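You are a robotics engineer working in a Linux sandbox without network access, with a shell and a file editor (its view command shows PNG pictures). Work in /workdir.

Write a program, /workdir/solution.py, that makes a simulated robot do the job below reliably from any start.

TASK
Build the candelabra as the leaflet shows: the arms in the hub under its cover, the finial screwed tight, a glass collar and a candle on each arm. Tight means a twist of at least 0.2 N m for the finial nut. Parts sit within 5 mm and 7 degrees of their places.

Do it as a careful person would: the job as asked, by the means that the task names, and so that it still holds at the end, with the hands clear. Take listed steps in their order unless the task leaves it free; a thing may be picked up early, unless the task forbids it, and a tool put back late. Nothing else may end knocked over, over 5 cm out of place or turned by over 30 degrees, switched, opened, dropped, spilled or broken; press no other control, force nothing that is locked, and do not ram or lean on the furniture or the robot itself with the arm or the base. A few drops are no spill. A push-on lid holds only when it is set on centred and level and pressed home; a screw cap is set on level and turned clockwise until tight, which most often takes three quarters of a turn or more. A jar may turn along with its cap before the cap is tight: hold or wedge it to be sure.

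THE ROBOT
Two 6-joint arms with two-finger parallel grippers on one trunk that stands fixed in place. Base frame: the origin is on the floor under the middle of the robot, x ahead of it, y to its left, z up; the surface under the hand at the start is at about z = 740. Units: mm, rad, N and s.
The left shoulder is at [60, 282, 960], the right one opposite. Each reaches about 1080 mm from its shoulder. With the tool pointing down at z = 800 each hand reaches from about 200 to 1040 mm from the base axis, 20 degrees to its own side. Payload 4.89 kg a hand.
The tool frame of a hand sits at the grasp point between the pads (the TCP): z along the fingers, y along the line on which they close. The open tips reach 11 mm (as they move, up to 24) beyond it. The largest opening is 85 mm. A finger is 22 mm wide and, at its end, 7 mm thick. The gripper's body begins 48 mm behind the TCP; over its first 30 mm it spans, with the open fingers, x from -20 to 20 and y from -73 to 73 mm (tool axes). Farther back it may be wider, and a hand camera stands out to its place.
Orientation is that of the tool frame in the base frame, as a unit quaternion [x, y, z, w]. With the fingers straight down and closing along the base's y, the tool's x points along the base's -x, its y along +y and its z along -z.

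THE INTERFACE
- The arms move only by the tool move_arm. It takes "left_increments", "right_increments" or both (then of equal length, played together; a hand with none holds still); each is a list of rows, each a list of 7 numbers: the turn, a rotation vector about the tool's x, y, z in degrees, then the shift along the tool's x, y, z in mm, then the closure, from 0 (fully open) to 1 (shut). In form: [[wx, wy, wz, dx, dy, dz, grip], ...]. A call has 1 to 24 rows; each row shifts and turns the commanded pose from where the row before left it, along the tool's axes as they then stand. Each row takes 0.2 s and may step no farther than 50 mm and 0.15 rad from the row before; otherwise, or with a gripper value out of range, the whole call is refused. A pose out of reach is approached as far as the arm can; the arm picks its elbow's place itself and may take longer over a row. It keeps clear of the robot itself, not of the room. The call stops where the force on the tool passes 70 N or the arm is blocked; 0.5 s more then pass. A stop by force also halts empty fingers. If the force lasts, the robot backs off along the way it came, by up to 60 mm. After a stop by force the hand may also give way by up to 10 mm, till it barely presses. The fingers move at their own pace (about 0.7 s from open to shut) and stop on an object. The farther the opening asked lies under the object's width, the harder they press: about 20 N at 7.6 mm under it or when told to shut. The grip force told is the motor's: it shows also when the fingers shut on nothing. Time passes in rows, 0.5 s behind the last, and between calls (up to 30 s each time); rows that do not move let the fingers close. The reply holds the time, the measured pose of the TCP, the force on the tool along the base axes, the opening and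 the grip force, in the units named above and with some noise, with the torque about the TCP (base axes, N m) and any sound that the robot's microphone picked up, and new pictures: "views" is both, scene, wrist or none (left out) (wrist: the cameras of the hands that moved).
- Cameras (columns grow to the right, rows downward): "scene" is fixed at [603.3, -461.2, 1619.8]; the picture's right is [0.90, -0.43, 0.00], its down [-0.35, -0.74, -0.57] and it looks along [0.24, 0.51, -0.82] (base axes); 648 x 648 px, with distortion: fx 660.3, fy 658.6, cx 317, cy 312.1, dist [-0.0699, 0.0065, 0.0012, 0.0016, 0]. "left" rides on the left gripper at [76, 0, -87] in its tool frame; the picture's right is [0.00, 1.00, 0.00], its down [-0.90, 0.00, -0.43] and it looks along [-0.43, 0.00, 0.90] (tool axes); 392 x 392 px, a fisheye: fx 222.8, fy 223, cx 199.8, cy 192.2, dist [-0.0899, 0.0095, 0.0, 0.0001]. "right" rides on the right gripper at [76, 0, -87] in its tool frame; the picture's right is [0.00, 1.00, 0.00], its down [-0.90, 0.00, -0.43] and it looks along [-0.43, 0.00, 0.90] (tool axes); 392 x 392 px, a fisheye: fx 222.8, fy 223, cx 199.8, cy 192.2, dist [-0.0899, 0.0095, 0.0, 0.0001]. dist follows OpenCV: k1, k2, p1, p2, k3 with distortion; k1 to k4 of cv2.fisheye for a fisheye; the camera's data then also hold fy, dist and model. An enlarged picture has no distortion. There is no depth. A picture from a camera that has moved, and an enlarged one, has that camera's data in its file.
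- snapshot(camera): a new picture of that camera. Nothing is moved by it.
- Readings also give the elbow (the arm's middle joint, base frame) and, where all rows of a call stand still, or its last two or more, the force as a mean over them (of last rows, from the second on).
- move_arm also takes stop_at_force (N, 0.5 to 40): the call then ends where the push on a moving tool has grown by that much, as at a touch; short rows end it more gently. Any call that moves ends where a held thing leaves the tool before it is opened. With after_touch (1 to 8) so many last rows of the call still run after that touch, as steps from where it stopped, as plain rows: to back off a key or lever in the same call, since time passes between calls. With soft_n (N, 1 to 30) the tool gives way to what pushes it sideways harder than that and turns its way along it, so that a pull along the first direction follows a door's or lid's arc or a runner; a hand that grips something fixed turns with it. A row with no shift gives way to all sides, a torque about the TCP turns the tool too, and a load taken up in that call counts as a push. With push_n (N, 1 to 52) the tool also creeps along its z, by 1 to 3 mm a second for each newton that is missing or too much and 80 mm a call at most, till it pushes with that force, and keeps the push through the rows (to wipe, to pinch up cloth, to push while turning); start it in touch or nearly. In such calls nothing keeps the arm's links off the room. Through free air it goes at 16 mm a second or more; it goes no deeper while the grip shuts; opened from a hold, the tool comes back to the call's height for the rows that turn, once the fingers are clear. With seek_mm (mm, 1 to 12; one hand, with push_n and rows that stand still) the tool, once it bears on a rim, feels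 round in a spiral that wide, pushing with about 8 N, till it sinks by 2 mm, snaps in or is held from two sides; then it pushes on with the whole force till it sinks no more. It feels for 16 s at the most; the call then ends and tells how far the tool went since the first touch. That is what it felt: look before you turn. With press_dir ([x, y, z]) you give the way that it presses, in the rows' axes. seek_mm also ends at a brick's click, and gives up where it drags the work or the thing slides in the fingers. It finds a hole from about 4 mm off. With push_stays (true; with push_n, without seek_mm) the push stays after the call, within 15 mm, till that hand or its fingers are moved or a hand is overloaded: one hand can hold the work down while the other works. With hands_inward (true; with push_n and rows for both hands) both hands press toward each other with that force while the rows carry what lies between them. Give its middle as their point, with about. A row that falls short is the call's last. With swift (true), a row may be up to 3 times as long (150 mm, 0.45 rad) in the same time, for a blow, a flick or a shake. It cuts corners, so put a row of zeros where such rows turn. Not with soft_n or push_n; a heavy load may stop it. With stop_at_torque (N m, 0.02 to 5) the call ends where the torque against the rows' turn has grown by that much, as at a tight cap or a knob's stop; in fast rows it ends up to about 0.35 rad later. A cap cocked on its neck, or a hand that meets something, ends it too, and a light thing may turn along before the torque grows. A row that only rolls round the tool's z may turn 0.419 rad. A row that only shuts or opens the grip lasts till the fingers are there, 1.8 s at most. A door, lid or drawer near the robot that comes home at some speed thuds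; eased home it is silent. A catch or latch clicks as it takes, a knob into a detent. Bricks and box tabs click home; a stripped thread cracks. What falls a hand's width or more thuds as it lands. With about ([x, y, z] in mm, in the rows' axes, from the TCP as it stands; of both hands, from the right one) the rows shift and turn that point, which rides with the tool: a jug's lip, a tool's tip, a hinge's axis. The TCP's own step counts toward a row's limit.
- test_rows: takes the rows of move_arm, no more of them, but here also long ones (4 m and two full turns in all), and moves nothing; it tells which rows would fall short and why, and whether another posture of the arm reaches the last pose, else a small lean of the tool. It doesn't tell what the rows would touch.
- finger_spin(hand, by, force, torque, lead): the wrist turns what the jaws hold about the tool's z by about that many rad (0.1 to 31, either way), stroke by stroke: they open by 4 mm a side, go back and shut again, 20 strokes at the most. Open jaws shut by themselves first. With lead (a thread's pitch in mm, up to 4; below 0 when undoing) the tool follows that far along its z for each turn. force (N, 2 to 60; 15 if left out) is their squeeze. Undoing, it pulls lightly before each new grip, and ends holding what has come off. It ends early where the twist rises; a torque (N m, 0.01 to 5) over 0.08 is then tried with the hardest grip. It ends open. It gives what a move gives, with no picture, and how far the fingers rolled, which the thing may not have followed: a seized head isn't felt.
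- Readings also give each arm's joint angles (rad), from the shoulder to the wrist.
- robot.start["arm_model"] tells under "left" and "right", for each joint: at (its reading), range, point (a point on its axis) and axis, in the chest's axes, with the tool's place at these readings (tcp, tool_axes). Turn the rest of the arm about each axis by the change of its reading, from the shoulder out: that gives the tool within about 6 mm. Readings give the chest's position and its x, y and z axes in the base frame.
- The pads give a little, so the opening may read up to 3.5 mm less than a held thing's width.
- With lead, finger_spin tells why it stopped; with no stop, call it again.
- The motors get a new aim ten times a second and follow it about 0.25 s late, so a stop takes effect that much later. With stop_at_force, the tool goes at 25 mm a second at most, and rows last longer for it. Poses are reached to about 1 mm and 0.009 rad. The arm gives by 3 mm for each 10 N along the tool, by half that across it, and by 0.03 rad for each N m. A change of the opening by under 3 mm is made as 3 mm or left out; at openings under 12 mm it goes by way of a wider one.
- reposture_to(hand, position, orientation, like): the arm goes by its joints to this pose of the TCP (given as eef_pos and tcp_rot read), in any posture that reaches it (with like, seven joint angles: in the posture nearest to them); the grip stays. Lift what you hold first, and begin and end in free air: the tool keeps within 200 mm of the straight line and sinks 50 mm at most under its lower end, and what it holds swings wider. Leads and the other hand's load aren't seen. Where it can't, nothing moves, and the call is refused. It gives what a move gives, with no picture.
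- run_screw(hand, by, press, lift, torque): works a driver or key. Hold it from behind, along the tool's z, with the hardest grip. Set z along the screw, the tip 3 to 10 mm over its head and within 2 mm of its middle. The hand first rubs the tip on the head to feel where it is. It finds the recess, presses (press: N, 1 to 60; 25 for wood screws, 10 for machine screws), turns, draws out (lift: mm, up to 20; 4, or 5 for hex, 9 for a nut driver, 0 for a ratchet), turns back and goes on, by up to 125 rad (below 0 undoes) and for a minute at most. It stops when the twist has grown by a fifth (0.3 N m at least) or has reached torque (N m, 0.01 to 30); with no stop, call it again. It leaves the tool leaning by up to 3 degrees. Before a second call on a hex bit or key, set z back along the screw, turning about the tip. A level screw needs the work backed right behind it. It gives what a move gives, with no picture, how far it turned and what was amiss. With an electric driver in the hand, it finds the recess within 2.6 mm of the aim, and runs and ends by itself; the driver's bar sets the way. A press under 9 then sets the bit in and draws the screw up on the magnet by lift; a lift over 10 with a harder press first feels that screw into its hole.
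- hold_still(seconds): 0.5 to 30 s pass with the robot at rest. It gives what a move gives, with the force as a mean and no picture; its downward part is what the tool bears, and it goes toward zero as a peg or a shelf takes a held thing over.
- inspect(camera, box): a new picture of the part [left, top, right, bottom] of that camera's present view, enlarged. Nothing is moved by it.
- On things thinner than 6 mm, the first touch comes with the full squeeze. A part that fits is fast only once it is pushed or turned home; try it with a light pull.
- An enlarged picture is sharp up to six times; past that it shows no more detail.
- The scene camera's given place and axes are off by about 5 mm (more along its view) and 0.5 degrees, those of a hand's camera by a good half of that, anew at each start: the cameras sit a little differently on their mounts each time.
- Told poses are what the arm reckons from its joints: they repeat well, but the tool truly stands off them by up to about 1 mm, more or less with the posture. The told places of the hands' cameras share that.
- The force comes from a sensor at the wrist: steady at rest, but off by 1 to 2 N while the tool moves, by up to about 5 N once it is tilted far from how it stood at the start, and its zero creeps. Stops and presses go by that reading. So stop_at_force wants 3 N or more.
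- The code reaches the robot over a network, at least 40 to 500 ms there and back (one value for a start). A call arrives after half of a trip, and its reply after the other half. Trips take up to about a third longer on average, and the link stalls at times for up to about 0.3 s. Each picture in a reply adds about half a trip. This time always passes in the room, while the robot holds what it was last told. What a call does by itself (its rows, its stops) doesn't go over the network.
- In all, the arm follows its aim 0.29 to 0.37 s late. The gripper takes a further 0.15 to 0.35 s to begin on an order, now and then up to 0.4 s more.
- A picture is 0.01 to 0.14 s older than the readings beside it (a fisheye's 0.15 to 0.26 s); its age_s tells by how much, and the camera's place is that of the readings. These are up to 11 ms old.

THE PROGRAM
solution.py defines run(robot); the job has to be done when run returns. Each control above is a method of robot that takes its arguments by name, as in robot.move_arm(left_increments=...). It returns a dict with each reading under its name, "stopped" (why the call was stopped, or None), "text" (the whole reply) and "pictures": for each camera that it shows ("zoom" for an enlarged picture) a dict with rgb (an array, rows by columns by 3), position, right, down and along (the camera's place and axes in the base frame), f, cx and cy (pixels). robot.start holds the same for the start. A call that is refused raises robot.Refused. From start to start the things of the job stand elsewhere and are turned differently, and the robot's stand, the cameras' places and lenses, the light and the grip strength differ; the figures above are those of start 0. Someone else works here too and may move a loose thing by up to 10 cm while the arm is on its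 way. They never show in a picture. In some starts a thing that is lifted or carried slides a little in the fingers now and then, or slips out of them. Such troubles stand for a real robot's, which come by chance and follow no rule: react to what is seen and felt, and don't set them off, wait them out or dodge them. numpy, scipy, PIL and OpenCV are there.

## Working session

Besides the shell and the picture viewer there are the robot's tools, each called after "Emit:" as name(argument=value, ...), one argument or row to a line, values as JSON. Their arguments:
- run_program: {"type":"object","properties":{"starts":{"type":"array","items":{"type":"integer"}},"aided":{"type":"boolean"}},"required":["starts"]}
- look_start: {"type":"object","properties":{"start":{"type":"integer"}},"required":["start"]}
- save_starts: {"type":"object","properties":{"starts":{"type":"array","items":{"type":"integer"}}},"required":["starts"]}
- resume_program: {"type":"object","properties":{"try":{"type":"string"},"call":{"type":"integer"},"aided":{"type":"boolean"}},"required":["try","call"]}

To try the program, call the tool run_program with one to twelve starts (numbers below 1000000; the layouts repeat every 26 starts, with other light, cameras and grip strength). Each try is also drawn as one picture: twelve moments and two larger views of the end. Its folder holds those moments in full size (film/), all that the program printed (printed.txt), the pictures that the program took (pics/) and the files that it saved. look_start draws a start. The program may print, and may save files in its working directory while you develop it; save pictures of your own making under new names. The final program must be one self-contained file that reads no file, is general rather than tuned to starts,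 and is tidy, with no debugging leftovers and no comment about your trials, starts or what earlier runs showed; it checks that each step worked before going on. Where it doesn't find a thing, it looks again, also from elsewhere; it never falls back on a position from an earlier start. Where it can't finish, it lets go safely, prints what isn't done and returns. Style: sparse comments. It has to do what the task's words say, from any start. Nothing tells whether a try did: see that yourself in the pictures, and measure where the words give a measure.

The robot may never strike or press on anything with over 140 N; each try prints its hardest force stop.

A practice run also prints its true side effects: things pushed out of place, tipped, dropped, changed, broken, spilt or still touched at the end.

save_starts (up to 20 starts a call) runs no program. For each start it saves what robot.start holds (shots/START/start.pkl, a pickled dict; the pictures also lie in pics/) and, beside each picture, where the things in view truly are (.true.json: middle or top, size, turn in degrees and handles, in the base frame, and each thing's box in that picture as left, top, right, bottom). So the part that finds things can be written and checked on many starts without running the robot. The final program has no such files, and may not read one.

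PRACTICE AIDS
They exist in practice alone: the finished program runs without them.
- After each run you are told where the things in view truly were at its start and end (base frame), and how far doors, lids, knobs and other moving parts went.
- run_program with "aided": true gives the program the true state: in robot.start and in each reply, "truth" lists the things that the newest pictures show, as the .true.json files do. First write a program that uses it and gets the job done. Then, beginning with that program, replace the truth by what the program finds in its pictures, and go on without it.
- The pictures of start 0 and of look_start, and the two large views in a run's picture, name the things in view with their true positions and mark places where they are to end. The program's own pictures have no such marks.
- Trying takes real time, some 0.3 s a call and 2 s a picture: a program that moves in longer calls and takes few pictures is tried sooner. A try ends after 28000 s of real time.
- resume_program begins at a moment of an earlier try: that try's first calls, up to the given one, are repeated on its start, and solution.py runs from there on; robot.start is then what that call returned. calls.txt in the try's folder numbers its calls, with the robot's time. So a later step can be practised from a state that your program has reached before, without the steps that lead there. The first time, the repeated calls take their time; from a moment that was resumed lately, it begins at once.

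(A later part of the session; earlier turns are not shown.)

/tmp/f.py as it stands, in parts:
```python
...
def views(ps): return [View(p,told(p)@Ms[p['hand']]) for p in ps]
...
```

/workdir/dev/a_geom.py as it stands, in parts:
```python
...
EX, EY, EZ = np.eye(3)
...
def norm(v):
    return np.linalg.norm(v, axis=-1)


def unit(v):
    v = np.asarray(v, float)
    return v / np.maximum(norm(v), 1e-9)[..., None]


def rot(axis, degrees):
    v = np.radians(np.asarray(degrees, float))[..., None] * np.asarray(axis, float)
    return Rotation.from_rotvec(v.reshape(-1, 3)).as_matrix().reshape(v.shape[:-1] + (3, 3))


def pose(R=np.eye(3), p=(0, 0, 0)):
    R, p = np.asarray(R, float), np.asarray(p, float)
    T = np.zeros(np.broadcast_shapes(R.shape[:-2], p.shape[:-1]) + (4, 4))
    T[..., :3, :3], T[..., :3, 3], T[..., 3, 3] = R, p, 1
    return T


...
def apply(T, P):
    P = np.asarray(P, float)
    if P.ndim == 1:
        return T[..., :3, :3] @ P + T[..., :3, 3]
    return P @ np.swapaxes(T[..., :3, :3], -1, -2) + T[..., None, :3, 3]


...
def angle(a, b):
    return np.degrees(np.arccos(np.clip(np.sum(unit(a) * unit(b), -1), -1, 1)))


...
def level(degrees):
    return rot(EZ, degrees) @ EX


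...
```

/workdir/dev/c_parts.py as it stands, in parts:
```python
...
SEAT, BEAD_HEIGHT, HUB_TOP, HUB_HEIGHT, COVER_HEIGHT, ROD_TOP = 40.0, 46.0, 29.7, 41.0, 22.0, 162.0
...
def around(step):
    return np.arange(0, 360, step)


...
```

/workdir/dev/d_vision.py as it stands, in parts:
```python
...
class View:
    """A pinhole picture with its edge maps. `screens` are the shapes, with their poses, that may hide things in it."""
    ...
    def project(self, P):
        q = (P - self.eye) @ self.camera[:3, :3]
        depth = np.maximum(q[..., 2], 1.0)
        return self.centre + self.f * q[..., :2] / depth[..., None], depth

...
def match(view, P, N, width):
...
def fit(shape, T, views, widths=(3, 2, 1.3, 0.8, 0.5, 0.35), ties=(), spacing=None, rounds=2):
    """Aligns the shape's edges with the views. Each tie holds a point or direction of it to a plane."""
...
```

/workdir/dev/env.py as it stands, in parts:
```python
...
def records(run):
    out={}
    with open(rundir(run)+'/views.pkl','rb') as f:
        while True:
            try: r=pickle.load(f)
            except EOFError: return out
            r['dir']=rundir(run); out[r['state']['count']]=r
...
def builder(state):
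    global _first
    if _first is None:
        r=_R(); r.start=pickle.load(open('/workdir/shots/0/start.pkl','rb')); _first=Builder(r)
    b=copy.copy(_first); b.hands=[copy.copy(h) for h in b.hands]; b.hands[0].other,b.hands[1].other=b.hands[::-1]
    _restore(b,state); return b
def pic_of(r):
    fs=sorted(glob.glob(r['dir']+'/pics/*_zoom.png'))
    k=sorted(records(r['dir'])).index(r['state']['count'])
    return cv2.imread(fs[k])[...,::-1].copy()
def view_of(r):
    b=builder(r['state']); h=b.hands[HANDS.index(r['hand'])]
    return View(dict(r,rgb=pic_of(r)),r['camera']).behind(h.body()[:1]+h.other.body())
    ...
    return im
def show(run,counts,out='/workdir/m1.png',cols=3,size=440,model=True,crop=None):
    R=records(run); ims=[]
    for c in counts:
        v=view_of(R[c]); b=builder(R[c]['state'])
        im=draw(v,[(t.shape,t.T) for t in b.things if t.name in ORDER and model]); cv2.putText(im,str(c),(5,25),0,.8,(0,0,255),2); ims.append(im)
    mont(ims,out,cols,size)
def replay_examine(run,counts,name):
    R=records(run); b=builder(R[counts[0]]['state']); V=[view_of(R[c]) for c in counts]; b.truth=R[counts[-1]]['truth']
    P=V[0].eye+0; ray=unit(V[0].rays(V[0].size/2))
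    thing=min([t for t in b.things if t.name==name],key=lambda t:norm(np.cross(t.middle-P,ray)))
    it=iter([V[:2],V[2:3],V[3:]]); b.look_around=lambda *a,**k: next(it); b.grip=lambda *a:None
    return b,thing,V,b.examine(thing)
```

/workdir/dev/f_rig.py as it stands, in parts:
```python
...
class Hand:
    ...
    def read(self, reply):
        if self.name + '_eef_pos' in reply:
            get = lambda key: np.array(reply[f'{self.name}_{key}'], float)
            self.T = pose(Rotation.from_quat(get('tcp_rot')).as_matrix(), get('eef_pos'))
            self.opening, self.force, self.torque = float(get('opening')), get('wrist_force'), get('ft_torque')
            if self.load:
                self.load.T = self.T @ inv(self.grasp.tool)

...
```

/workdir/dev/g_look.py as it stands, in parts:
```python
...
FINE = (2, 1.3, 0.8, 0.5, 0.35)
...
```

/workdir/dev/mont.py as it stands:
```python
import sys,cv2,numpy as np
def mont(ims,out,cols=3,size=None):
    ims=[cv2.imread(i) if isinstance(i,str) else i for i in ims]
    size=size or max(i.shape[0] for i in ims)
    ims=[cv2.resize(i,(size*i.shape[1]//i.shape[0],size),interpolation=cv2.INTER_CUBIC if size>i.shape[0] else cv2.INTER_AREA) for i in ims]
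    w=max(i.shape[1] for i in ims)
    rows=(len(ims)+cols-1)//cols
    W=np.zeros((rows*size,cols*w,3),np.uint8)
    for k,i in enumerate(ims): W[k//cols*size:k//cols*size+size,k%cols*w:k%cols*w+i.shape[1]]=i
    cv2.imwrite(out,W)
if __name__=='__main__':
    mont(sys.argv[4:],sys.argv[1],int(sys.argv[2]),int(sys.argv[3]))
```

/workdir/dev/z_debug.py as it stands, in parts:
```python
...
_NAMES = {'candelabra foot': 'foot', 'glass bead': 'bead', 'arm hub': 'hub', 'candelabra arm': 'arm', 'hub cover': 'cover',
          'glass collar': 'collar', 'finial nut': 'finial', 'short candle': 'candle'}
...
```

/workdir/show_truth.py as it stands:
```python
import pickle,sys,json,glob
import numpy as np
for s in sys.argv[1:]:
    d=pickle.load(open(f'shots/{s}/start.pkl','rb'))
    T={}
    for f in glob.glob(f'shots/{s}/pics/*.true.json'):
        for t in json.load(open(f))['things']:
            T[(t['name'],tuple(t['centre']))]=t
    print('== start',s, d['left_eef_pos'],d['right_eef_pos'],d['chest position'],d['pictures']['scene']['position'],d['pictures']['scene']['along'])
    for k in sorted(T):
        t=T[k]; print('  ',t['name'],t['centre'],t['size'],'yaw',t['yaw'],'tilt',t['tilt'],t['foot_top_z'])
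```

```bash
cd /workdir && for i in $(seq 0 12); do python3 show_truth.py $i | grep -E "bead|finial|hub " | awk '{printf "%s ", $0} END {print ""}' | sed -E 's/\[[0-9.]+, [0-9.]+, [0-9.]+\] yaw/yaw/g; s/ +/ /g; s/\.0//g' | cut -c1-260; done; cat > /tmp/t2.py <<'E'
exec(open('/workdir/dev/env.py').read())
R=records('019_start2'); print([c for c in R if 100<c<135])
ims=[]
for c in [c for c in R if 104<c<135]:
    v=view_of(R[c]); t=[t for t in R[c]['truth'] if 'bead' in t['name']]
    if not t: continue
    uv,d=v.project(np.array(t[0]['centre'],float)); r=int(34*v.f/d)
    im=cv2.getRectSubPix(v.rgb[...,::-1].copy(),(2*r,2*r),tuple(uv)); im=cv2.resize(im,(440,440),interpolation=cv2.INTER_CUBIC); cv2.putText(im,f"{c} tilt {t[0]['tilt']}",(5,25),0,.8,(0,0,255),2); ims.append(im)
mont(ims,'/workdir/m1.png',4,360)
E
python3 /tmp/t2.py
```

```text
 arm hub [893, 303, 769] yaw -147 tilt 0 [748, 789] finial nut [727, -262, 761] yaw 56 tilt 90 [748, 775] glass bead [736, 297, 771] yaw -71 tilt 0 [748, 794] hub cover [657, -151, 756] yaw 37 tilt 12 [738, 775] 
 arm hub [650, 285, 765] yaw -71 tilt 11 [739, 792] finial nut [832, -64, 761] yaw -126 tilt 90 [748, 775] glass bead [653, 580, 763] yaw -90 tilt 0 [740, 786] hub cover [732, -266, 759] yaw 47 tilt 0 [748, 770] 
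 arm hub [838, 306, 769] yaw 140 tilt 0 [748, 789] finial nut [698, -273, 761] yaw 127 tilt 90 [748, 775] glass bead [642, 343, 764] yaw 89 tilt 135 [731, 798] hub cover [697, -198, 759] yaw -61 tilt 0 [748, 770] 
 arm hub [852, 380, 766] yaw 29 tilt 13 [737, 796] finial nut [848, 48, 761] yaw 28 tilt 90 [748, 775] glass bead [654, 409, 764] yaw -73 tilt 75 [734, 794] hub cover [702, -6, 759] yaw -130 tilt 0 [748, 770] 
 arm hub [918, 343, 769] yaw -43 tilt 0 [748, 789] finial nut [957, -271, 753] yaw 58 tilt 90 [740, 767] glass bead [721, 303, 771] yaw 17 tilt 0 [748, 794] hub cover [678, -96, 759] yaw 124 tilt 0 [748, 770] 
 arm hub [660, 322, 761] yaw 180 tilt 0 [740, 781] finial nut [956, -245, 753] yaw -113 tilt 90 [740, 767] glass bead [665, 108, 763] yaw -25 tilt 0 [740, 786] hub cover [656, -390, 755] yaw -40 tilt 10 [738, 773] 
 arm hub [821, 441, 769] yaw -146 tilt 0 [748, 789] finial nut [658, 0, 753] yaw -121 tilt 90 [740, 767] glass bead [719, 413, 771] yaw 25 tilt 0 [748, 794] hub cover [742, 10, 759] yaw -91 tilt 0 [748, 770] 
 arm hub [841, 321, 769] yaw -146 tilt 0 [748, 789] finial nut [955, -88, 753] yaw 164 tilt 90 [740, 767] glass bead [752, 287, 771] yaw -98 tilt 0 [748, 794] hub cover [678, -85, 759] yaw 114 tilt 0 [748, 770] 
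 arm hub [945, 268, 766] yaw 83 tilt 12 [740, 792] finial nut [718, -198, 761] yaw -168 tilt 90 [748, 775] glass bead [722, 479, 771] yaw -159 tilt 0 [748, 794] hub cover [669, -132, 756] yaw 85 tilt 12 [739, 772] 
 arm hub [912, 354, 769] yaw -145 tilt 0 [748, 789] finial nut [731, -288, 761] yaw -124 tilt 90 [748, 775] glass bead [789, 336, 771] yaw -148 tilt 0 [748, 794] hub cover [669, -174, 759] yaw 177 tilt 0 [748, 770] 
 arm hub [947, 343, 766] yaw -12 tilt 12 [739, 794] finial nut [733, -278, 761] yaw 83 tilt 90 [748, 775] glass bead [656, 350, 763] yaw 43 tilt 0 [740, 786] hub cover [664, -87, 756] yaw 174 tilt 13 [739, 774] 
 arm hub [825, 332, 769] yaw 80 tilt 0 [748, 789] finial nut [655, -255, 753] yaw 113 tilt 90 [740, 767] glass bead [736, 300, 771] yaw -99 tilt 0 [748, 794] hub cover [696, -25, 757] yaw 115 tilt 15 [738, 777] 
 arm hub [881, 240, 769] yaw -160 tilt 0 [748, 789] finial nut [953, -106, 753] yaw -125 tilt 90 [740, 767] glass bead [660, 289, 763] yaw 28 tilt 0 [740, 786] hub cover [724, -118, 759] yaw 113 tilt 0 [748, 770] 
[103, 107, 110, 114, 120, 123, 124, 132]
```

View /workdir/m1.png

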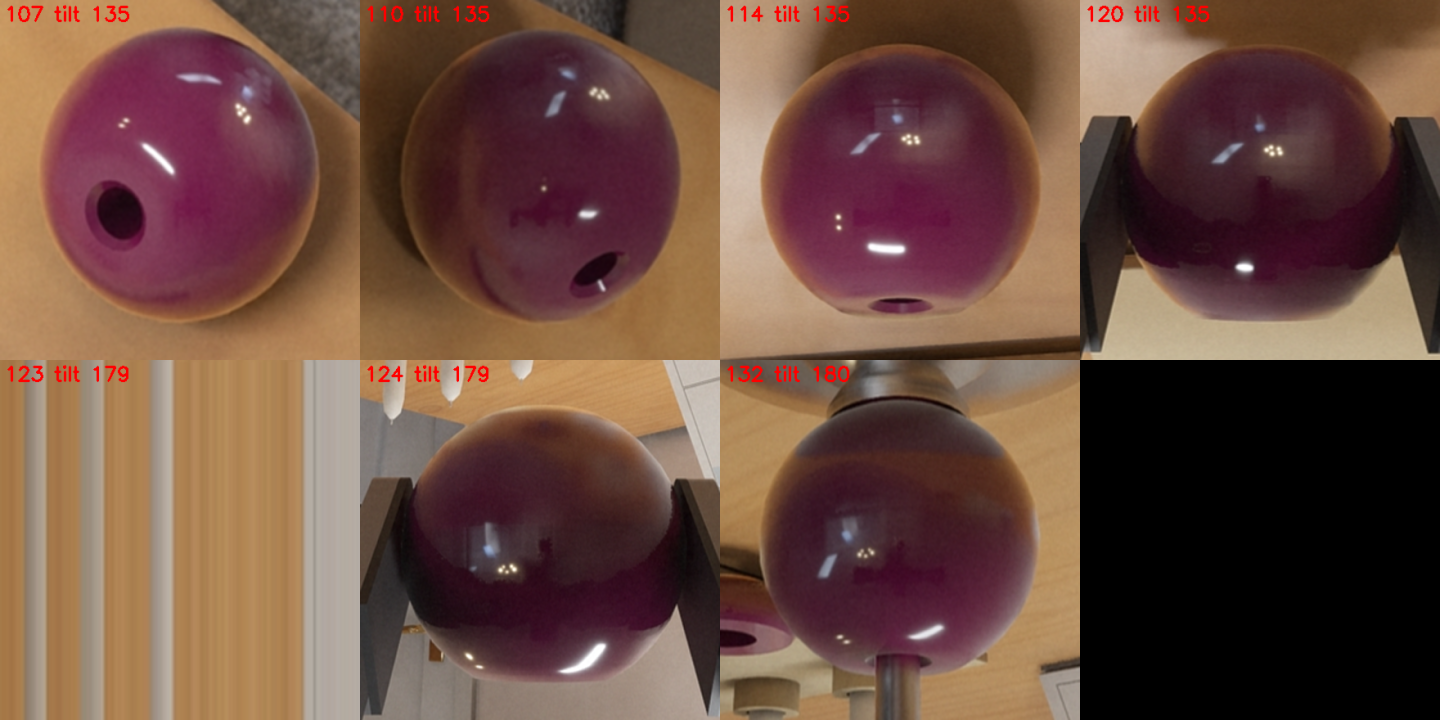

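```bash
cd /workdir && cat > /tmp/t2.py <<'E'
exec(open('/workdir/dev/env.py').read())
ims=[]
for d in sorted(glob.glob('/workdir/runs/01[1-9]*')):
    if not os.path.exists(d+'/views.pkl'): continue
    R=records(d); fs=sorted(glob.glob(d+'/pics/*_zoom.png'))
    n=0
    for k,c in enumerate(sorted(R)):
        r=R[c]; t=[t for t in r['truth'] if 'bead' in t['name']]
        if not t or t[0]['centre'][2]>790 or k>=len(fs): continue
        v=View(dict(r,rgb=cv2.imread(fs[k])[...,::-1].copy()),r['camera'])
        uv,dd=v.project(np.array(t[0]['centre'],float)); rr=int(34*v.f/dd)
        if rr<100 or (uv<rr*.7).any() or (uv>v.size-rr*.7).any(): continue
        im=cv2.getRectSubPix(v.rgb[...,::-1].copy(),(2*rr,2*rr),tuple(uv)); im=cv2.resize(im,(440,440),interpolation=cv2.INTER_CUBIC); cv2.putText(im,f"{d[-10:]} {c} t{t[0]['tilt']}",(5,25),0,.8,(0,0,255),2); ims.append(im); print(d,c,rr)
mont(ims[:12],'/workdir/m1.png',4,360)
E
python3 /tmp/t2.py; ls runs
```

```text
/workdir/runs/011_start0 67 104
/workdir/runs/011_start0 70 104
/workdir/runs/011_start0 93 103
/workdir/runs/011_start0 96 103
/workdir/runs/011_start0 100 140
/workdir/runs/012_start0 67 104
/workdir/runs/012_start0 70 104
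/workdir/runs/012_start0 93 105
/workdir/runs/012_start0 96 104
/workdir/runs/012_start0 99 104
/workdir/runs/012_start0 102 104
/workdir/runs/012_start0 106 139
/workdir/runs/018_start0 111 104
/workdir/runs/018_start0 114 104
/workdir/runs/018_start0 118 139
/workdir/runs/019_start2 107 106
/workdir/runs/019_start2 110 105
/workdir/runs/019_start2 114 140
/workdir/runs/019_start2 120 134
002_start0
003_start0
004_start0
005_start0
006_start0
007_start0
008_start0
009_start0
009_start2
009_start4
010_start1
010_start10
010_start11
010_start12
010_start3
010_start5
010_start6
010_start7
010_start8
010_start9
011_start0
012_start0
013_start0
014_start0
015_start0
016_start0
017_start0
018_start0
019_start1
019_start2
```

View /workdir/m1.png

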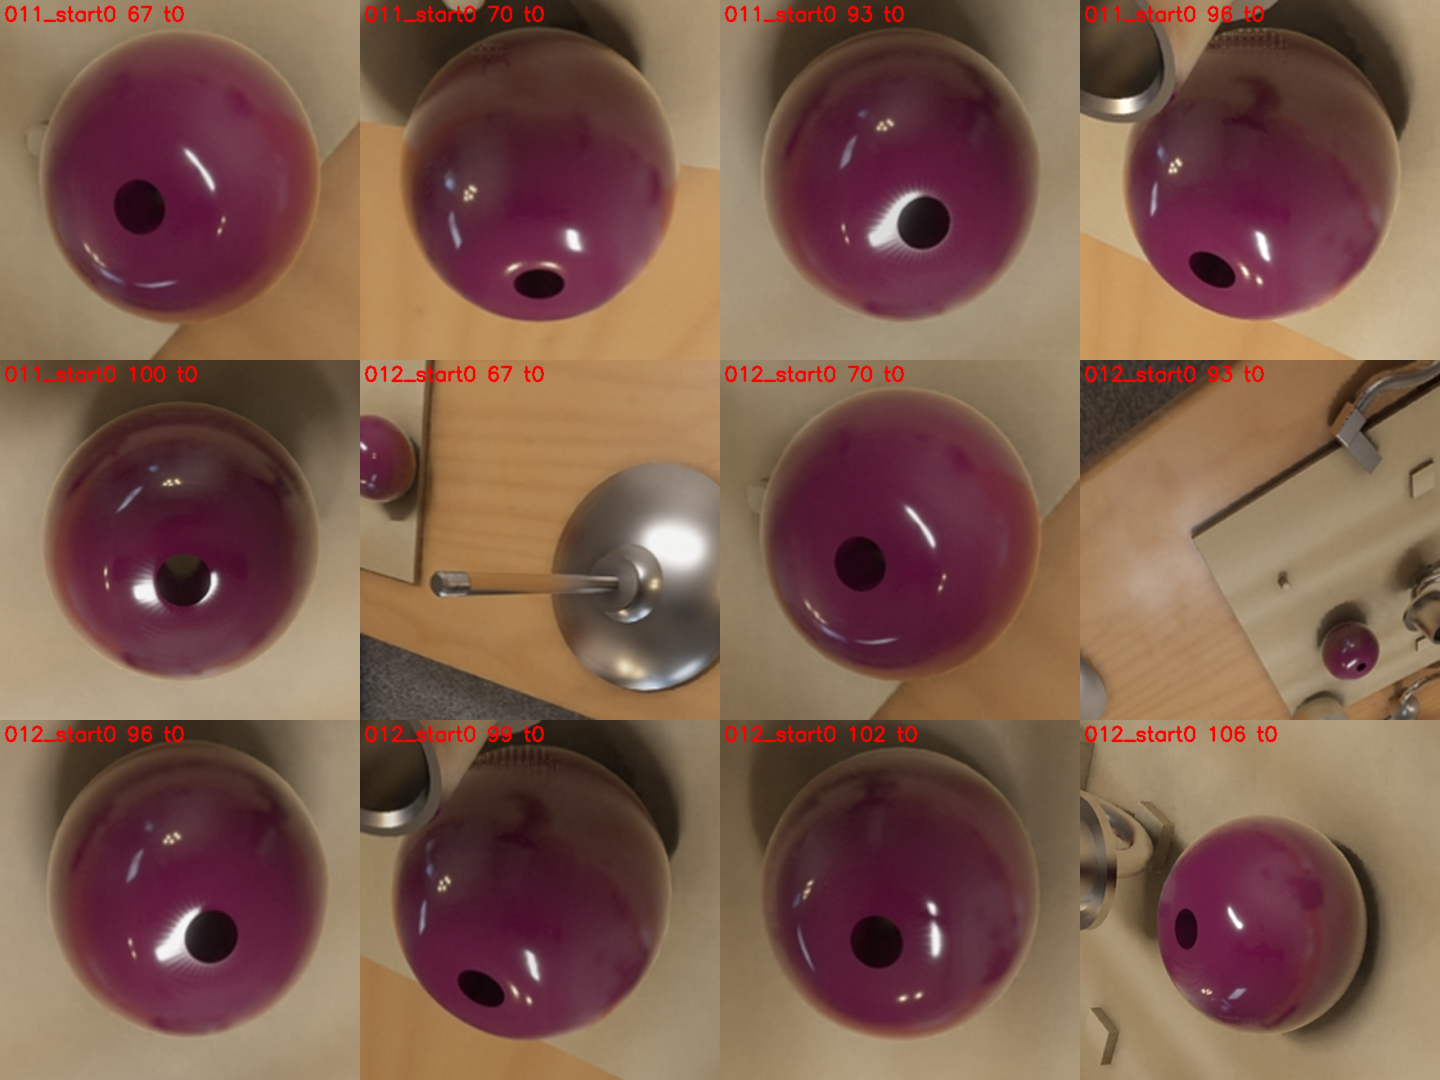

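```bash
cd /workdir && cat > /tmp/t3.py <<'E'
exec(open('/workdir/dev/env.py').read())
def ring_score(view,T,end,radius,w=0.35):
    a=level(around(8)); P=apply(T,radius*a+(0 if end<0 else BEAD_HEIGHT)*EZ); t=np.cross(EZ,a)@T[:3,:3].T
    N=unit(np.cross(t,view.eye-P))
    return match(view,P,N,w)[1]
for run,cs in (('019_start2',[107,110]),('018_start0',[111,114]),('011_start0',[93,96]),('011_start0',[67,70])):
    try: b,thing,V,ok=replay_examine(run,cs,'bead')
    except Exception as e: print(run,'x',e); continue
    for flip in (0,180):
        R=thing.T[:3,:3]@rot(EX,flip); T=pose(R,thing.middle-R@thing.shape.middle)
        T=fit(thing.shape,T,V,FINE)
        for v in V:
            end=np.sign((v.eye-thing.middle)@T[:3,2])
            print(run,flip,'end',end,'ang %.0f'%angle(v.eye-thing.middle,end*T[:3,2]),[ '%.2f/%.2f'%(np.mean(s),np.median(s)) for s in (ring_score(v,T,end,r) for r in (4.5,5.3,6.1,6.9,7.7,11.9))])
E
python3 /tmp/t3.py | grep -v -E "^examined|truth"
```

```text
019_start2 0 end 1.0 ang 31 ['0.87/0.95', '0.27/0.22', '0.19/0.05', '0.22/0.03', '0.09/0.02', '0.07/0.01']
019_start2 0 end 1.0 ang 56 ['0.38/0.21', '0.19/0.11', '0.10/0.02', '0.13/0.05', '0.14/0.01', '0.09/0.01']
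019_start2 180 end -1.0 ang 34 ['0.13/0.08', '0.17/0.13', '0.78/0.82', '0.10/0.09', '0.02/0.00', '0.04/0.00']
019_start2 180 end -1.0 ang 56 ['0.07/0.01', '0.32/0.12', '0.50/0.58', '0.22/0.16', '0.06/0.01', '0.17/0.01']
018_start0 0 end 1.0 ang 21 ['0.95/0.96', '0.13/0.10', '0.06/0.00', '0.02/0.00', '0.01/0.00', '0.03/0.00']
018_start0 0 end 1.0 ang 50 ['0.92/0.94', '0.28/0.27', '0.12/0.02', '0.13/0.02', '0.12/0.06', '0.18/0.01']
018_start0 180 end -1.0 ang 24 ['0.12/0.04', '0.17/0.07', '0.19/0.01', '0.02/0.00', '0.02/0.00', '0.05/0.00']
018_start0 180 end -1.0 ang 52 ['0.17/0.01', '0.22/0.06', '0.28/0.11', '0.13/0.03', '0.10/0.01', '0.09/0.01']
011_start0 0 end 1.0 ang 21 ['0.94/0.96', '0.12/0.11', '0.12/0.00', '0.04/0.00', '0.01/0.00', '0.02/0.00']
011_start0 0 end 1.0 ang 51 ['0.97/0.98', '0.26/0.25', '0.07/0.02', '0.03/0.00', '0.10/0.02', '0.19/0.02']
011_start0 180 end -1.0 ang 21 ['0.07/0.01', '0.18/0.10', '0.35/0.25', '0.07/0.00', '0.02/0.00', '0.05/0.01']
011_start0 180 end -1.0 ang 55 ['0.31/0.36', '0.14/0.05', '0.19/0.01', '0.14/0.02', '0.09/0.02', '0.21/0.04']
011_start0 0 end 1.0 ang 20 ['0.97/0.97', '0.10/0.08', '0.02/0.00', '0.04/0.00', '0.03/0.01', '0.09/0.00']
011_start0 0 end 1.0 ang 51 ['0.96/0.97', '0.31/0.26', '0.10/0.02', '0.14/0.05', '0.16/0.04', '0.16/0.01']
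011_start0 180 end -1.0 ang 23 ['0.09/0.00', '0.12/0.03', '0.23/0.03', '0.06/0.02', '0.05/0.01', '0.16/0.01']
011_start0 180 end -1.0 ang 52 ['0.21/0.04', '0.26/0.11', '0.38/0.19', '0.14/0.10', '0.13/0.06', '0.04/0.00']
```

```bash
cd /workdir && cat > /tmp/t4.py <<'E'
exec(open('/workdir/dev/env.py').read())
R=records('019_start2'); cs=sorted(R)
for c in cs:
    r=R[c]; b=builder(r['state'])
    for h in b.hands:
        if h.load and h.load.name in('candle','arm') and r['hand']==h.name:
            t=[t for t in r['truth'] if _NAMES.get(t['name'])==h.load.name]
            if not t: continue
            t=min(t,key=lambda t:norm(h.load.middle-t['centre']))
            if norm(h.load.middle-t['centre'])<40: print(c,h.load.name,'est(before)',h.load.middle,'err',h.load.middle-t['centre'],'tilt %.1f'%angle(h.load.T[:3,2],EZ),t['tilt'])
show('019_start2',[692,698,701,702,712,713],size=440)
E
python3 /tmp/t4.py; sed -n '/^69[3-9] /p;/^70[0-3] /p;/^71[0-3] /p;/^72[1-7] /p' runs/019_start2/trace.txt | cut -c1-170
```

```text
178 arm est(before) [938.63 480.57 796.77] err [-0.37 -0.43  0.77] tilt 6.2 6
181 arm est(before) [686.32 196.57 959.51] err [0.32 1.57 4.51] tilt 0.5 4
182 arm est(before) [686.32 196.57 959.51] err [0.32 1.57 4.51] tilt 0.5 4
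187 arm est(before) [685.51 196.2  894.35] err [-0.49  1.2   1.35] tilt 0.6 1
188 arm est(before) [685.51 196.2  894.35] err [-0.49  1.2   1.35] tilt 0.6 1
213 arm est(before) [728.72 539.24 796.95] err [ 0.72  0.24 -0.05] tilt 85.3 86
219 arm est(before) [719.42 -80.11 879.49] err [-0.58 -0.11  0.49] tilt 45.3 45
228 arm est(before) [720.22 -80.56 878.61] err [ 0.22 -0.56 -0.39] tilt 45.5 45
233 arm est(before) [742.57  97.94 957.29] err [ 0.57 -1.06  0.29] tilt 0.4 0
234 arm est(before) [742.57  97.94 957.29] err [ 0.57 -1.06  0.29] tilt 0.4 0
240 arm est(before) [742.09  98.49 894.15] err [ 0.09 -0.51  1.15] tilt 1.1 1
241 arm est(before) [742.09  98.49 894.15] err [ 0.09 -0.51  1.15] tilt 1.1 1
265 arm est(before) [794.73 434.43 785.03] err [-0.27 -0.57  0.03] tilt 85.6 85
271 arm est(before) [720.68 -79.06 880.42] err [ 0.68 -0.06  0.42] tilt 44.3 45
280 arm est(before) [719.97 -80.47 878.8 ] err [-1.03 -0.47 -0.2 ] tilt 44.8 45
283 arm est(before) [628.45 100.6  960.07] err [-0.55 -0.4   3.07] tilt 2.0 3
284 arm est(before) [628.45 100.6  960.07] err [-0.55 -0.4   3.07] tilt 2.0 3
290 arm est(before) [625.84 105.54 895.34] err [ 1.84 -0.46 -2.66] tilt 1.3 4
291 arm est(before) [625.84 105.54 895.34] err [ 1.84  0.54 -2.66] tilt 1.3 4
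670 candle est(before) [ 894.78 -254.58  832.82] err [-1.22 -0.58 -1.18] tilt 0.2 0
673 candle est(before) [ 684.61  236.7  1009.3 ] err [-0.39 -0.3   0.3 ] tilt 2.2 2
674 candle est(before) [ 684.61  236.7  1009.3 ] err [-0.39 -0.3   0.3 ] tilt 2.2 2
698 candle est(before) [ 900.36 -179.81  833.83] err [-0.64 -0.81 -1.17] tilt 0.3 1
701 candle est(before) [ 778.64   81.74 1008.21] err [-9.36  1.74 -8.79] tilt 2.2 8
702 candle est(before) [ 778.64   81.74 1008.21] err [-9.36  1.74 -8.79] tilt 2.2 8
712 candle est(before) [ 777.51   80.79 1007.95] err [-9.49  2.79 -9.05] tilt 2.0 5
713 candle est(before) [ 777.51   80.79 1007.95] err [-9.49  2.79 -9.05] tilt 2.0 5
723 candle est(before) [ 778.68   81.25 1008.94] err [-5.32  0.25 -9.06] tilt 2.1 5
724 candle est(before) [ 778.68   81.25 1008.94] err [-5.32  0.25 -9.06] tilt 2.1 5
749 candle est(before) [ 906.32 -104.53  832.97] err [ 0.32 -0.53 -1.03] tilt 0.4 0
752 candle est(before) [ 598.14   75.43 1010.88] err [ 1.14  0.43 -1.12] tilt 1.3 2
753 candle est(before) [ 598.14   75.43 1010.88] err [ 1.14  0.43 -1.12] tilt 1.3 2
693 t=1529.2 move_arm {'right_increments': 3} [892.1, -174.6, 842.4] [-0.4, 0.0, 1.4] [0.01, -0.01, -0.03] 43.9  right joints allow a turn about the tool's z of: [5.411, 
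694 t=1531.8 move_arm {'right_increments': 8, 'stop_at_force': 6} [898.1, -177.6, 821.9] [-0.5, 0.1, 1.5] [0.01, -0.02, -0.02] 43.9  right joints allow a turn about the t
695 t=1534.2 move_arm {'right_increments': 1} [898.2, -177.9, 821.6] [0.1, 0.6, 1.6] [-0.05, 0.07, -0.06] 17.3  right joints allow a turn about the tool's z of: [5.411, -
696 t=1536.7 move_arm {'right_increments': 8, 'stop_at_force': 22} [898.1, -178.1, 861.4] [-0.4, 0.2, 0.2] [-0.03, -0.04, -0.04] 17.3  right joints allow a turn about the
697 t=1538.1 hold_still {'seconds': 0.5}   
698 t=1538.1 inspect {'camera': 'right'}   
699 t=1542.2 move_arm {'right_increments': 11} [781.0, 81.1, 1042.6] [-0.8, -0.1, 0.6] [0.02, -0.08, -0.03] 17.3  right joints allow a turn about the tool's z of: [5.411,
700 t=1543.5 hold_still {'seconds': 0.5}   
701 t=1543.5 inspect {'camera': 'right'}   
702 t=1543.5 inspect {'camera': 'right'}   
703 t=1546.2 move_arm {'left_increments': 1} [560.5, 469.4, 1080.2] [1.0, -0.1, -1.1] [0.03, 0.15, -0.01] 85.3  left joints allow a turn about the tool's z of: [2.618, -3
710 t=1562.4 move_arm {'right_increments': 1} [781.1, 79.0, 1043.0] [-0.5, 0.1, 0.2] [0.0, -0.05, -0.05] 17.3  right joints allow a turn about the tool's z of: [5.411, -0
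711 t=1563.7 hold_still {'seconds': 0.5}   
712 t=1563.7 inspect {'camera': 'right'}   
713 t=1563.7 inspect {'camera': 'right'}   
721 t=1585.9 move_arm {'right_increments': 4} [783.0, 78.7, 1044.6] [-0.8, 0.0, 0.3] [-0.01, -0.1, -0.05] 17.3  right joints allow a turn about the tool's z of: [5.76, -0
722 t=1587.2 hold_still {'seconds': 0.5}   
723 t=1587.2 inspect {'camera': 'right'}   
724 t=1587.2 inspect {'camera': 'right'}   
725 t=1590.2 move_arm {'right_increments': 5} [779.1, 79.2, 979.8] [-0.6, 0.3, 1.0] [-0.05, -0.05, -0.05] 17.3  right joints allow a turn about the tool's z of: [5.76, -0
726 t=1594.1 move_arm {'right_increments': 24, 'stop_at_force': 4} [778.6, 80.0, 960.3] [-1.9, 1.4, 0.0] [-0.01, 0.09, -0.05] 17.3 stopped in row 15 (right hand): the for
727 t=1597.8 move_arm {'right_increments': 14, 'stop_at_force': 8} [779.0, 80.2, 946.1] [-3.9, 1.6, 3.7] [0.09, 0.16, -0.02] 17.3  right joints allow a turn about the too
```

View /workdir/m1.png

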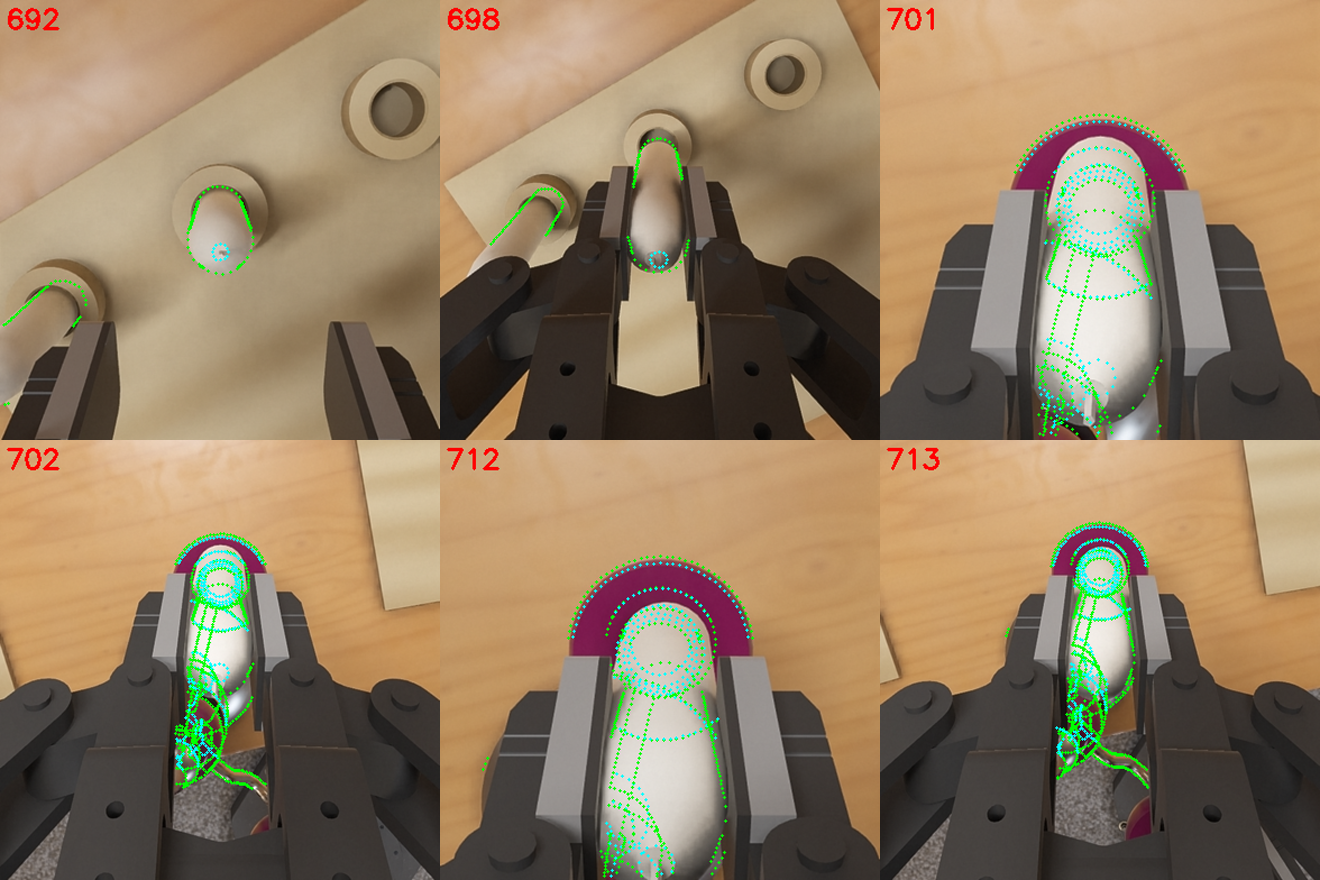

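```bash
cd /workdir && sed -n '/^36[3-9] /p;/^61[2-8] /p;/^57[89] /p;/^58[0-3] /p;/^48[6-9] /p;/^49[0-3] /p' runs/019_start2/trace.txt | sed -E 's/(left|right) joints allow.*//' | cut -c1-330; grep -l "left the tool" runs/*/trace.txt runs/*/printed.txt runs/*/calls.txt; grep -h "left the tool" runs/*/trace.txt | cut -c1-250; cat runs/019_start2/printed.txt; python3 - <<'E'
import pickle,sys
exec(open('/workdir/dev/env.py').read())
R=records('019_start2'); 
for c in sorted(R):
    if 360<c<380 or 612<c<630:
        print(c,[(t['name'],t['centre'],t['tilt']) for t in R[c]['truth'] if ('finial' in t['name'] and c<400) or ('collar' in t['name'] and c>600)])
E
```

```text
363 t=733.8 move_arm {'left_increments': 1} [657.7, -24.6, 766.1] [1.6, -0.1, -0.1] [0.04, 0.23, 0.02] 26.9  
364 t=735.6 move_arm {'left_increments': 4, 'stop_at_force': 22} [657.2, -24.8, 786.4] [0.9, 0.7, -0.8] [-0.06, 0.14, -0.01] 26.9  
365 t=737.0 hold_still {'seconds': 0.5}   
366 t=737.0 inspect {'camera': 'left'}   
367 t=739.3 move_arm {'left_increments': 9} [663.4, -8.2, 901.2] [0.8, 0.1, -0.4] [0.01, 0.11, 0.01] 0.0 stopped in row 4 (left hand): the held thing left the tool; the commanded pose is now the measured one 
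368 t=740.9 move_arm {'left_increments': 1} [663.5, -8.1, 901.4] [1.3, 0.0, 0.0] [0.03, 0.19, 0.01] 11.9  
369 t=744.5 move_arm {'left_increments': 13} [560.5, 470.4, 1079.0] [0.6, 0.3, -0.1] [-0.01, 0.11, -0.01] 11.9  
486 t=958.1 move_arm {'left_increments': 3} [685.3, 130.6, 949.4] [1.4, 0.3, -0.2] [-0.01, 0.23, -0.01] 44.9  
487 t=960.8 move_arm {'left_increments': 9, 'stop_at_force': 6} [685.5, 130.7, 923.9] [1.0, 0.2, 0.1] [0.0, 0.15, 0.0] 44.9  
488 t=1025.6 finger_spin {'hand': 'left', 'by': 31.0, 'force': 25, 'torque': 0.32, 'lead': 1.25} [685.5, 130.4, 921.7] [1.6, 0.6, -0.7] [-0.06, 0.24, -0.03] 40.8  fingers rolled: 15.882 | strokes: 6
489 t=1027.0 move_arm {'left_increments': 1, 'stop_at_force': 6} [685.5, 130.4, 921.7] [1.6, 0.6, -0.5] [-0.08, 0.25, -0.02] 44.9  
490 t=1092.3 finger_spin {'hand': 'left', 'by': 30.330385965948857, 'force': 25, 'torque': 0.32, 'lead': 1.25} [686.4, 130.4, 918.8] [1.3, 0.0, -0.6] [0.01, 0.21, 0.0] 40.5  fingers rolled: 15.708 | strokes: 6
491 t=1094.0 move_arm {'left_increments': 1, 'stop_at_force': 6} [685.6, 130.0, 917.8] [1.0, 0.0, -0.9] [-0.01, 0.18, -0.01] 45.2  
492 t=1134.2 finger_spin {'hand': 'left', 'by': 14.622385965948856, 'force': 25, 'torque': 0.32, 'lead': 1.25} [686.1, 130.6, 917.1] [1.3, 0.0, -1.1] [0.03, 0.21, -0.01] 40.1 the twist at the wrist rose to the torque asked for fingers rolled: 5.672 | strokes: 4 | stopped: the twist at the wrist rose to the torque asked for
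493 t=1135.8 move_arm {'left_increments': 1} [686.1, 130.6, 917.1] [1.3, 0.2, -1.3] [0.0, 0.21, -0.01] 45.2  
578 t=1306.6 hold_still {'seconds': 0.5}   
579 t=1306.6 inspect {'camera': 'right'}   
580 t=1308.7 move_arm {'right_increments': 3} [815.5, -174.5, 794.8] [-0.3, 0.7, 1.2] [-0.11, -0.04, -0.02] 84.7  
581 t=1311.2 move_arm {'right_increments': 8, 'stop_at_force': 6} [814.3, -175.3, 771.9] [-0.1, 0.7, 1.3] [-0.1, -0.01, -0.02] 84.7  
582 t=1313.4 move_arm {'right_increments': 1} [814.4, -175.3, 772.1] [-0.6, 1.0, 0.9] [-0.16, -0.07, -0.02] 0.0  
583 t=1314.9 move_arm {'right_increments': 1} [814.4, -175.3, 772.1] [-0.3, 0.7, 0.9] [-0.11, -0.04, -0.01] 11.9  
612 t=1368.2 move_arm {'right_increments': 1} [796.0, -237.2, 773.6] [0.1, 0.3, 1.2] [-0.16, -0.02, -0.02] 57.5  
613 t=1370.0 move_arm {'right_increments': 4, 'stop_at_force': 22} [795.6, -237.3, 793.6] [0.0, 0.3, -0.6] [-0.06, 0.0, -0.04] 57.5  
614 t=1371.4 hold_still {'seconds': 0.5}   
615 t=1371.4 inspect {'camera': 'right'}   
616 t=1373.8 move_arm {'right_increments': 15} [779.5, -193.0, 902.8] [-0.2, 0.2, 0.7] [-0.03, -0.02, -0.02] 45.2 stopped in row 5 (right hand): the held thing left the tool; the commanded pose is now the measured one 
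617 t=1375.8 move_arm {'right_increments': 1} [779.8, -192.3, 902.4] [0.0, 0.1, 0.9] [-0.04, 0.0, -0.03] 58.1  
618 t=1377.5 move_arm {'right_increments': 1} [779.8, -192.3, 902.4] [0.1, 0.1, 0.9] [-0.04, 0.01, -0.03] 84.7  
runs/018_start0/trace.txt
runs/019_start2/trace.txt
runs/006_start0/printed.txt
181 t=311.3 move_arm {'left_increments': 15} [787.8, 404.3, 908.7] [0.0, -0.4, -0.4] [0.04, 0.01, -0.02] 0.0 stopped in row 5 (left hand): the held thing left the tool; the commanded pose is now the measured one left joints allow a turn about the too
367 t=739.3 move_arm {'left_increments': 9} [663.4, -8.2, 901.2] [0.8, 0.1, -0.4] [0.01, 0.11, 0.01] 0.0 stopped in row 4 (left hand): the held thing left the tool; the commanded pose is now the measured one left joints allow a turn about the tool's 
616 t=1373.8 move_arm {'right_increments': 15} [779.5, -193.0, 902.8] [-0.2, 0.2, 0.7] [-0.03, -0.02, -0.02] 45.2 stopped in row 5 (right hand): the held thing left the tool; the commanded pose is now the measured one right joints allow a turn about 
Trying again, as the finial slipped out of the fingers.
Trying again, as the fingers did not close well on the collar.
Trying again, as the collar slipped out of the fingers.
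Trying again, as the arm was not where it had been.
Trying again, as the arm was not where it had been.
BUILT 14 1500s
366 [('finial nut', [656.0, -25.0, 781.0], 0)]
372 [('finial nut', [661.0, -19.0, 761.0], 0)]
375 [('finial nut', [661.0, -19.0, 761.0], 0)]
378 [('finial nut', [661.0, -19.0, 761.0], 0)]
615 [('glass collar', [685.0, 231.0, 874.0], 1), ('glass collar', [796.0, -237.0, 778.0], 0), ('glass collar', [774.0, 83.0, 874.0], 2)]
621 [('glass collar', [685.0, 231.0, 874.0], 1), ('glass collar', [797.0, -227.0, 758.0], 0), ('glass collar', [774.0, 83.0, 874.0], 2)]
624 [('glass collar', [685.0, 231.0, 874.0], 1), ('glass collar', [797.0, -227.0, 758.0], 0), ('glass collar', [774.0, 83.0, 874.0], 2)]
628 [('glass collar', [685.0, 231.0, 874.0], 1), ('glass collar', [797.0, -227.0, 758.0], 0), ('glass collar', [774.0, 83.0, 874.0], 2)]
```

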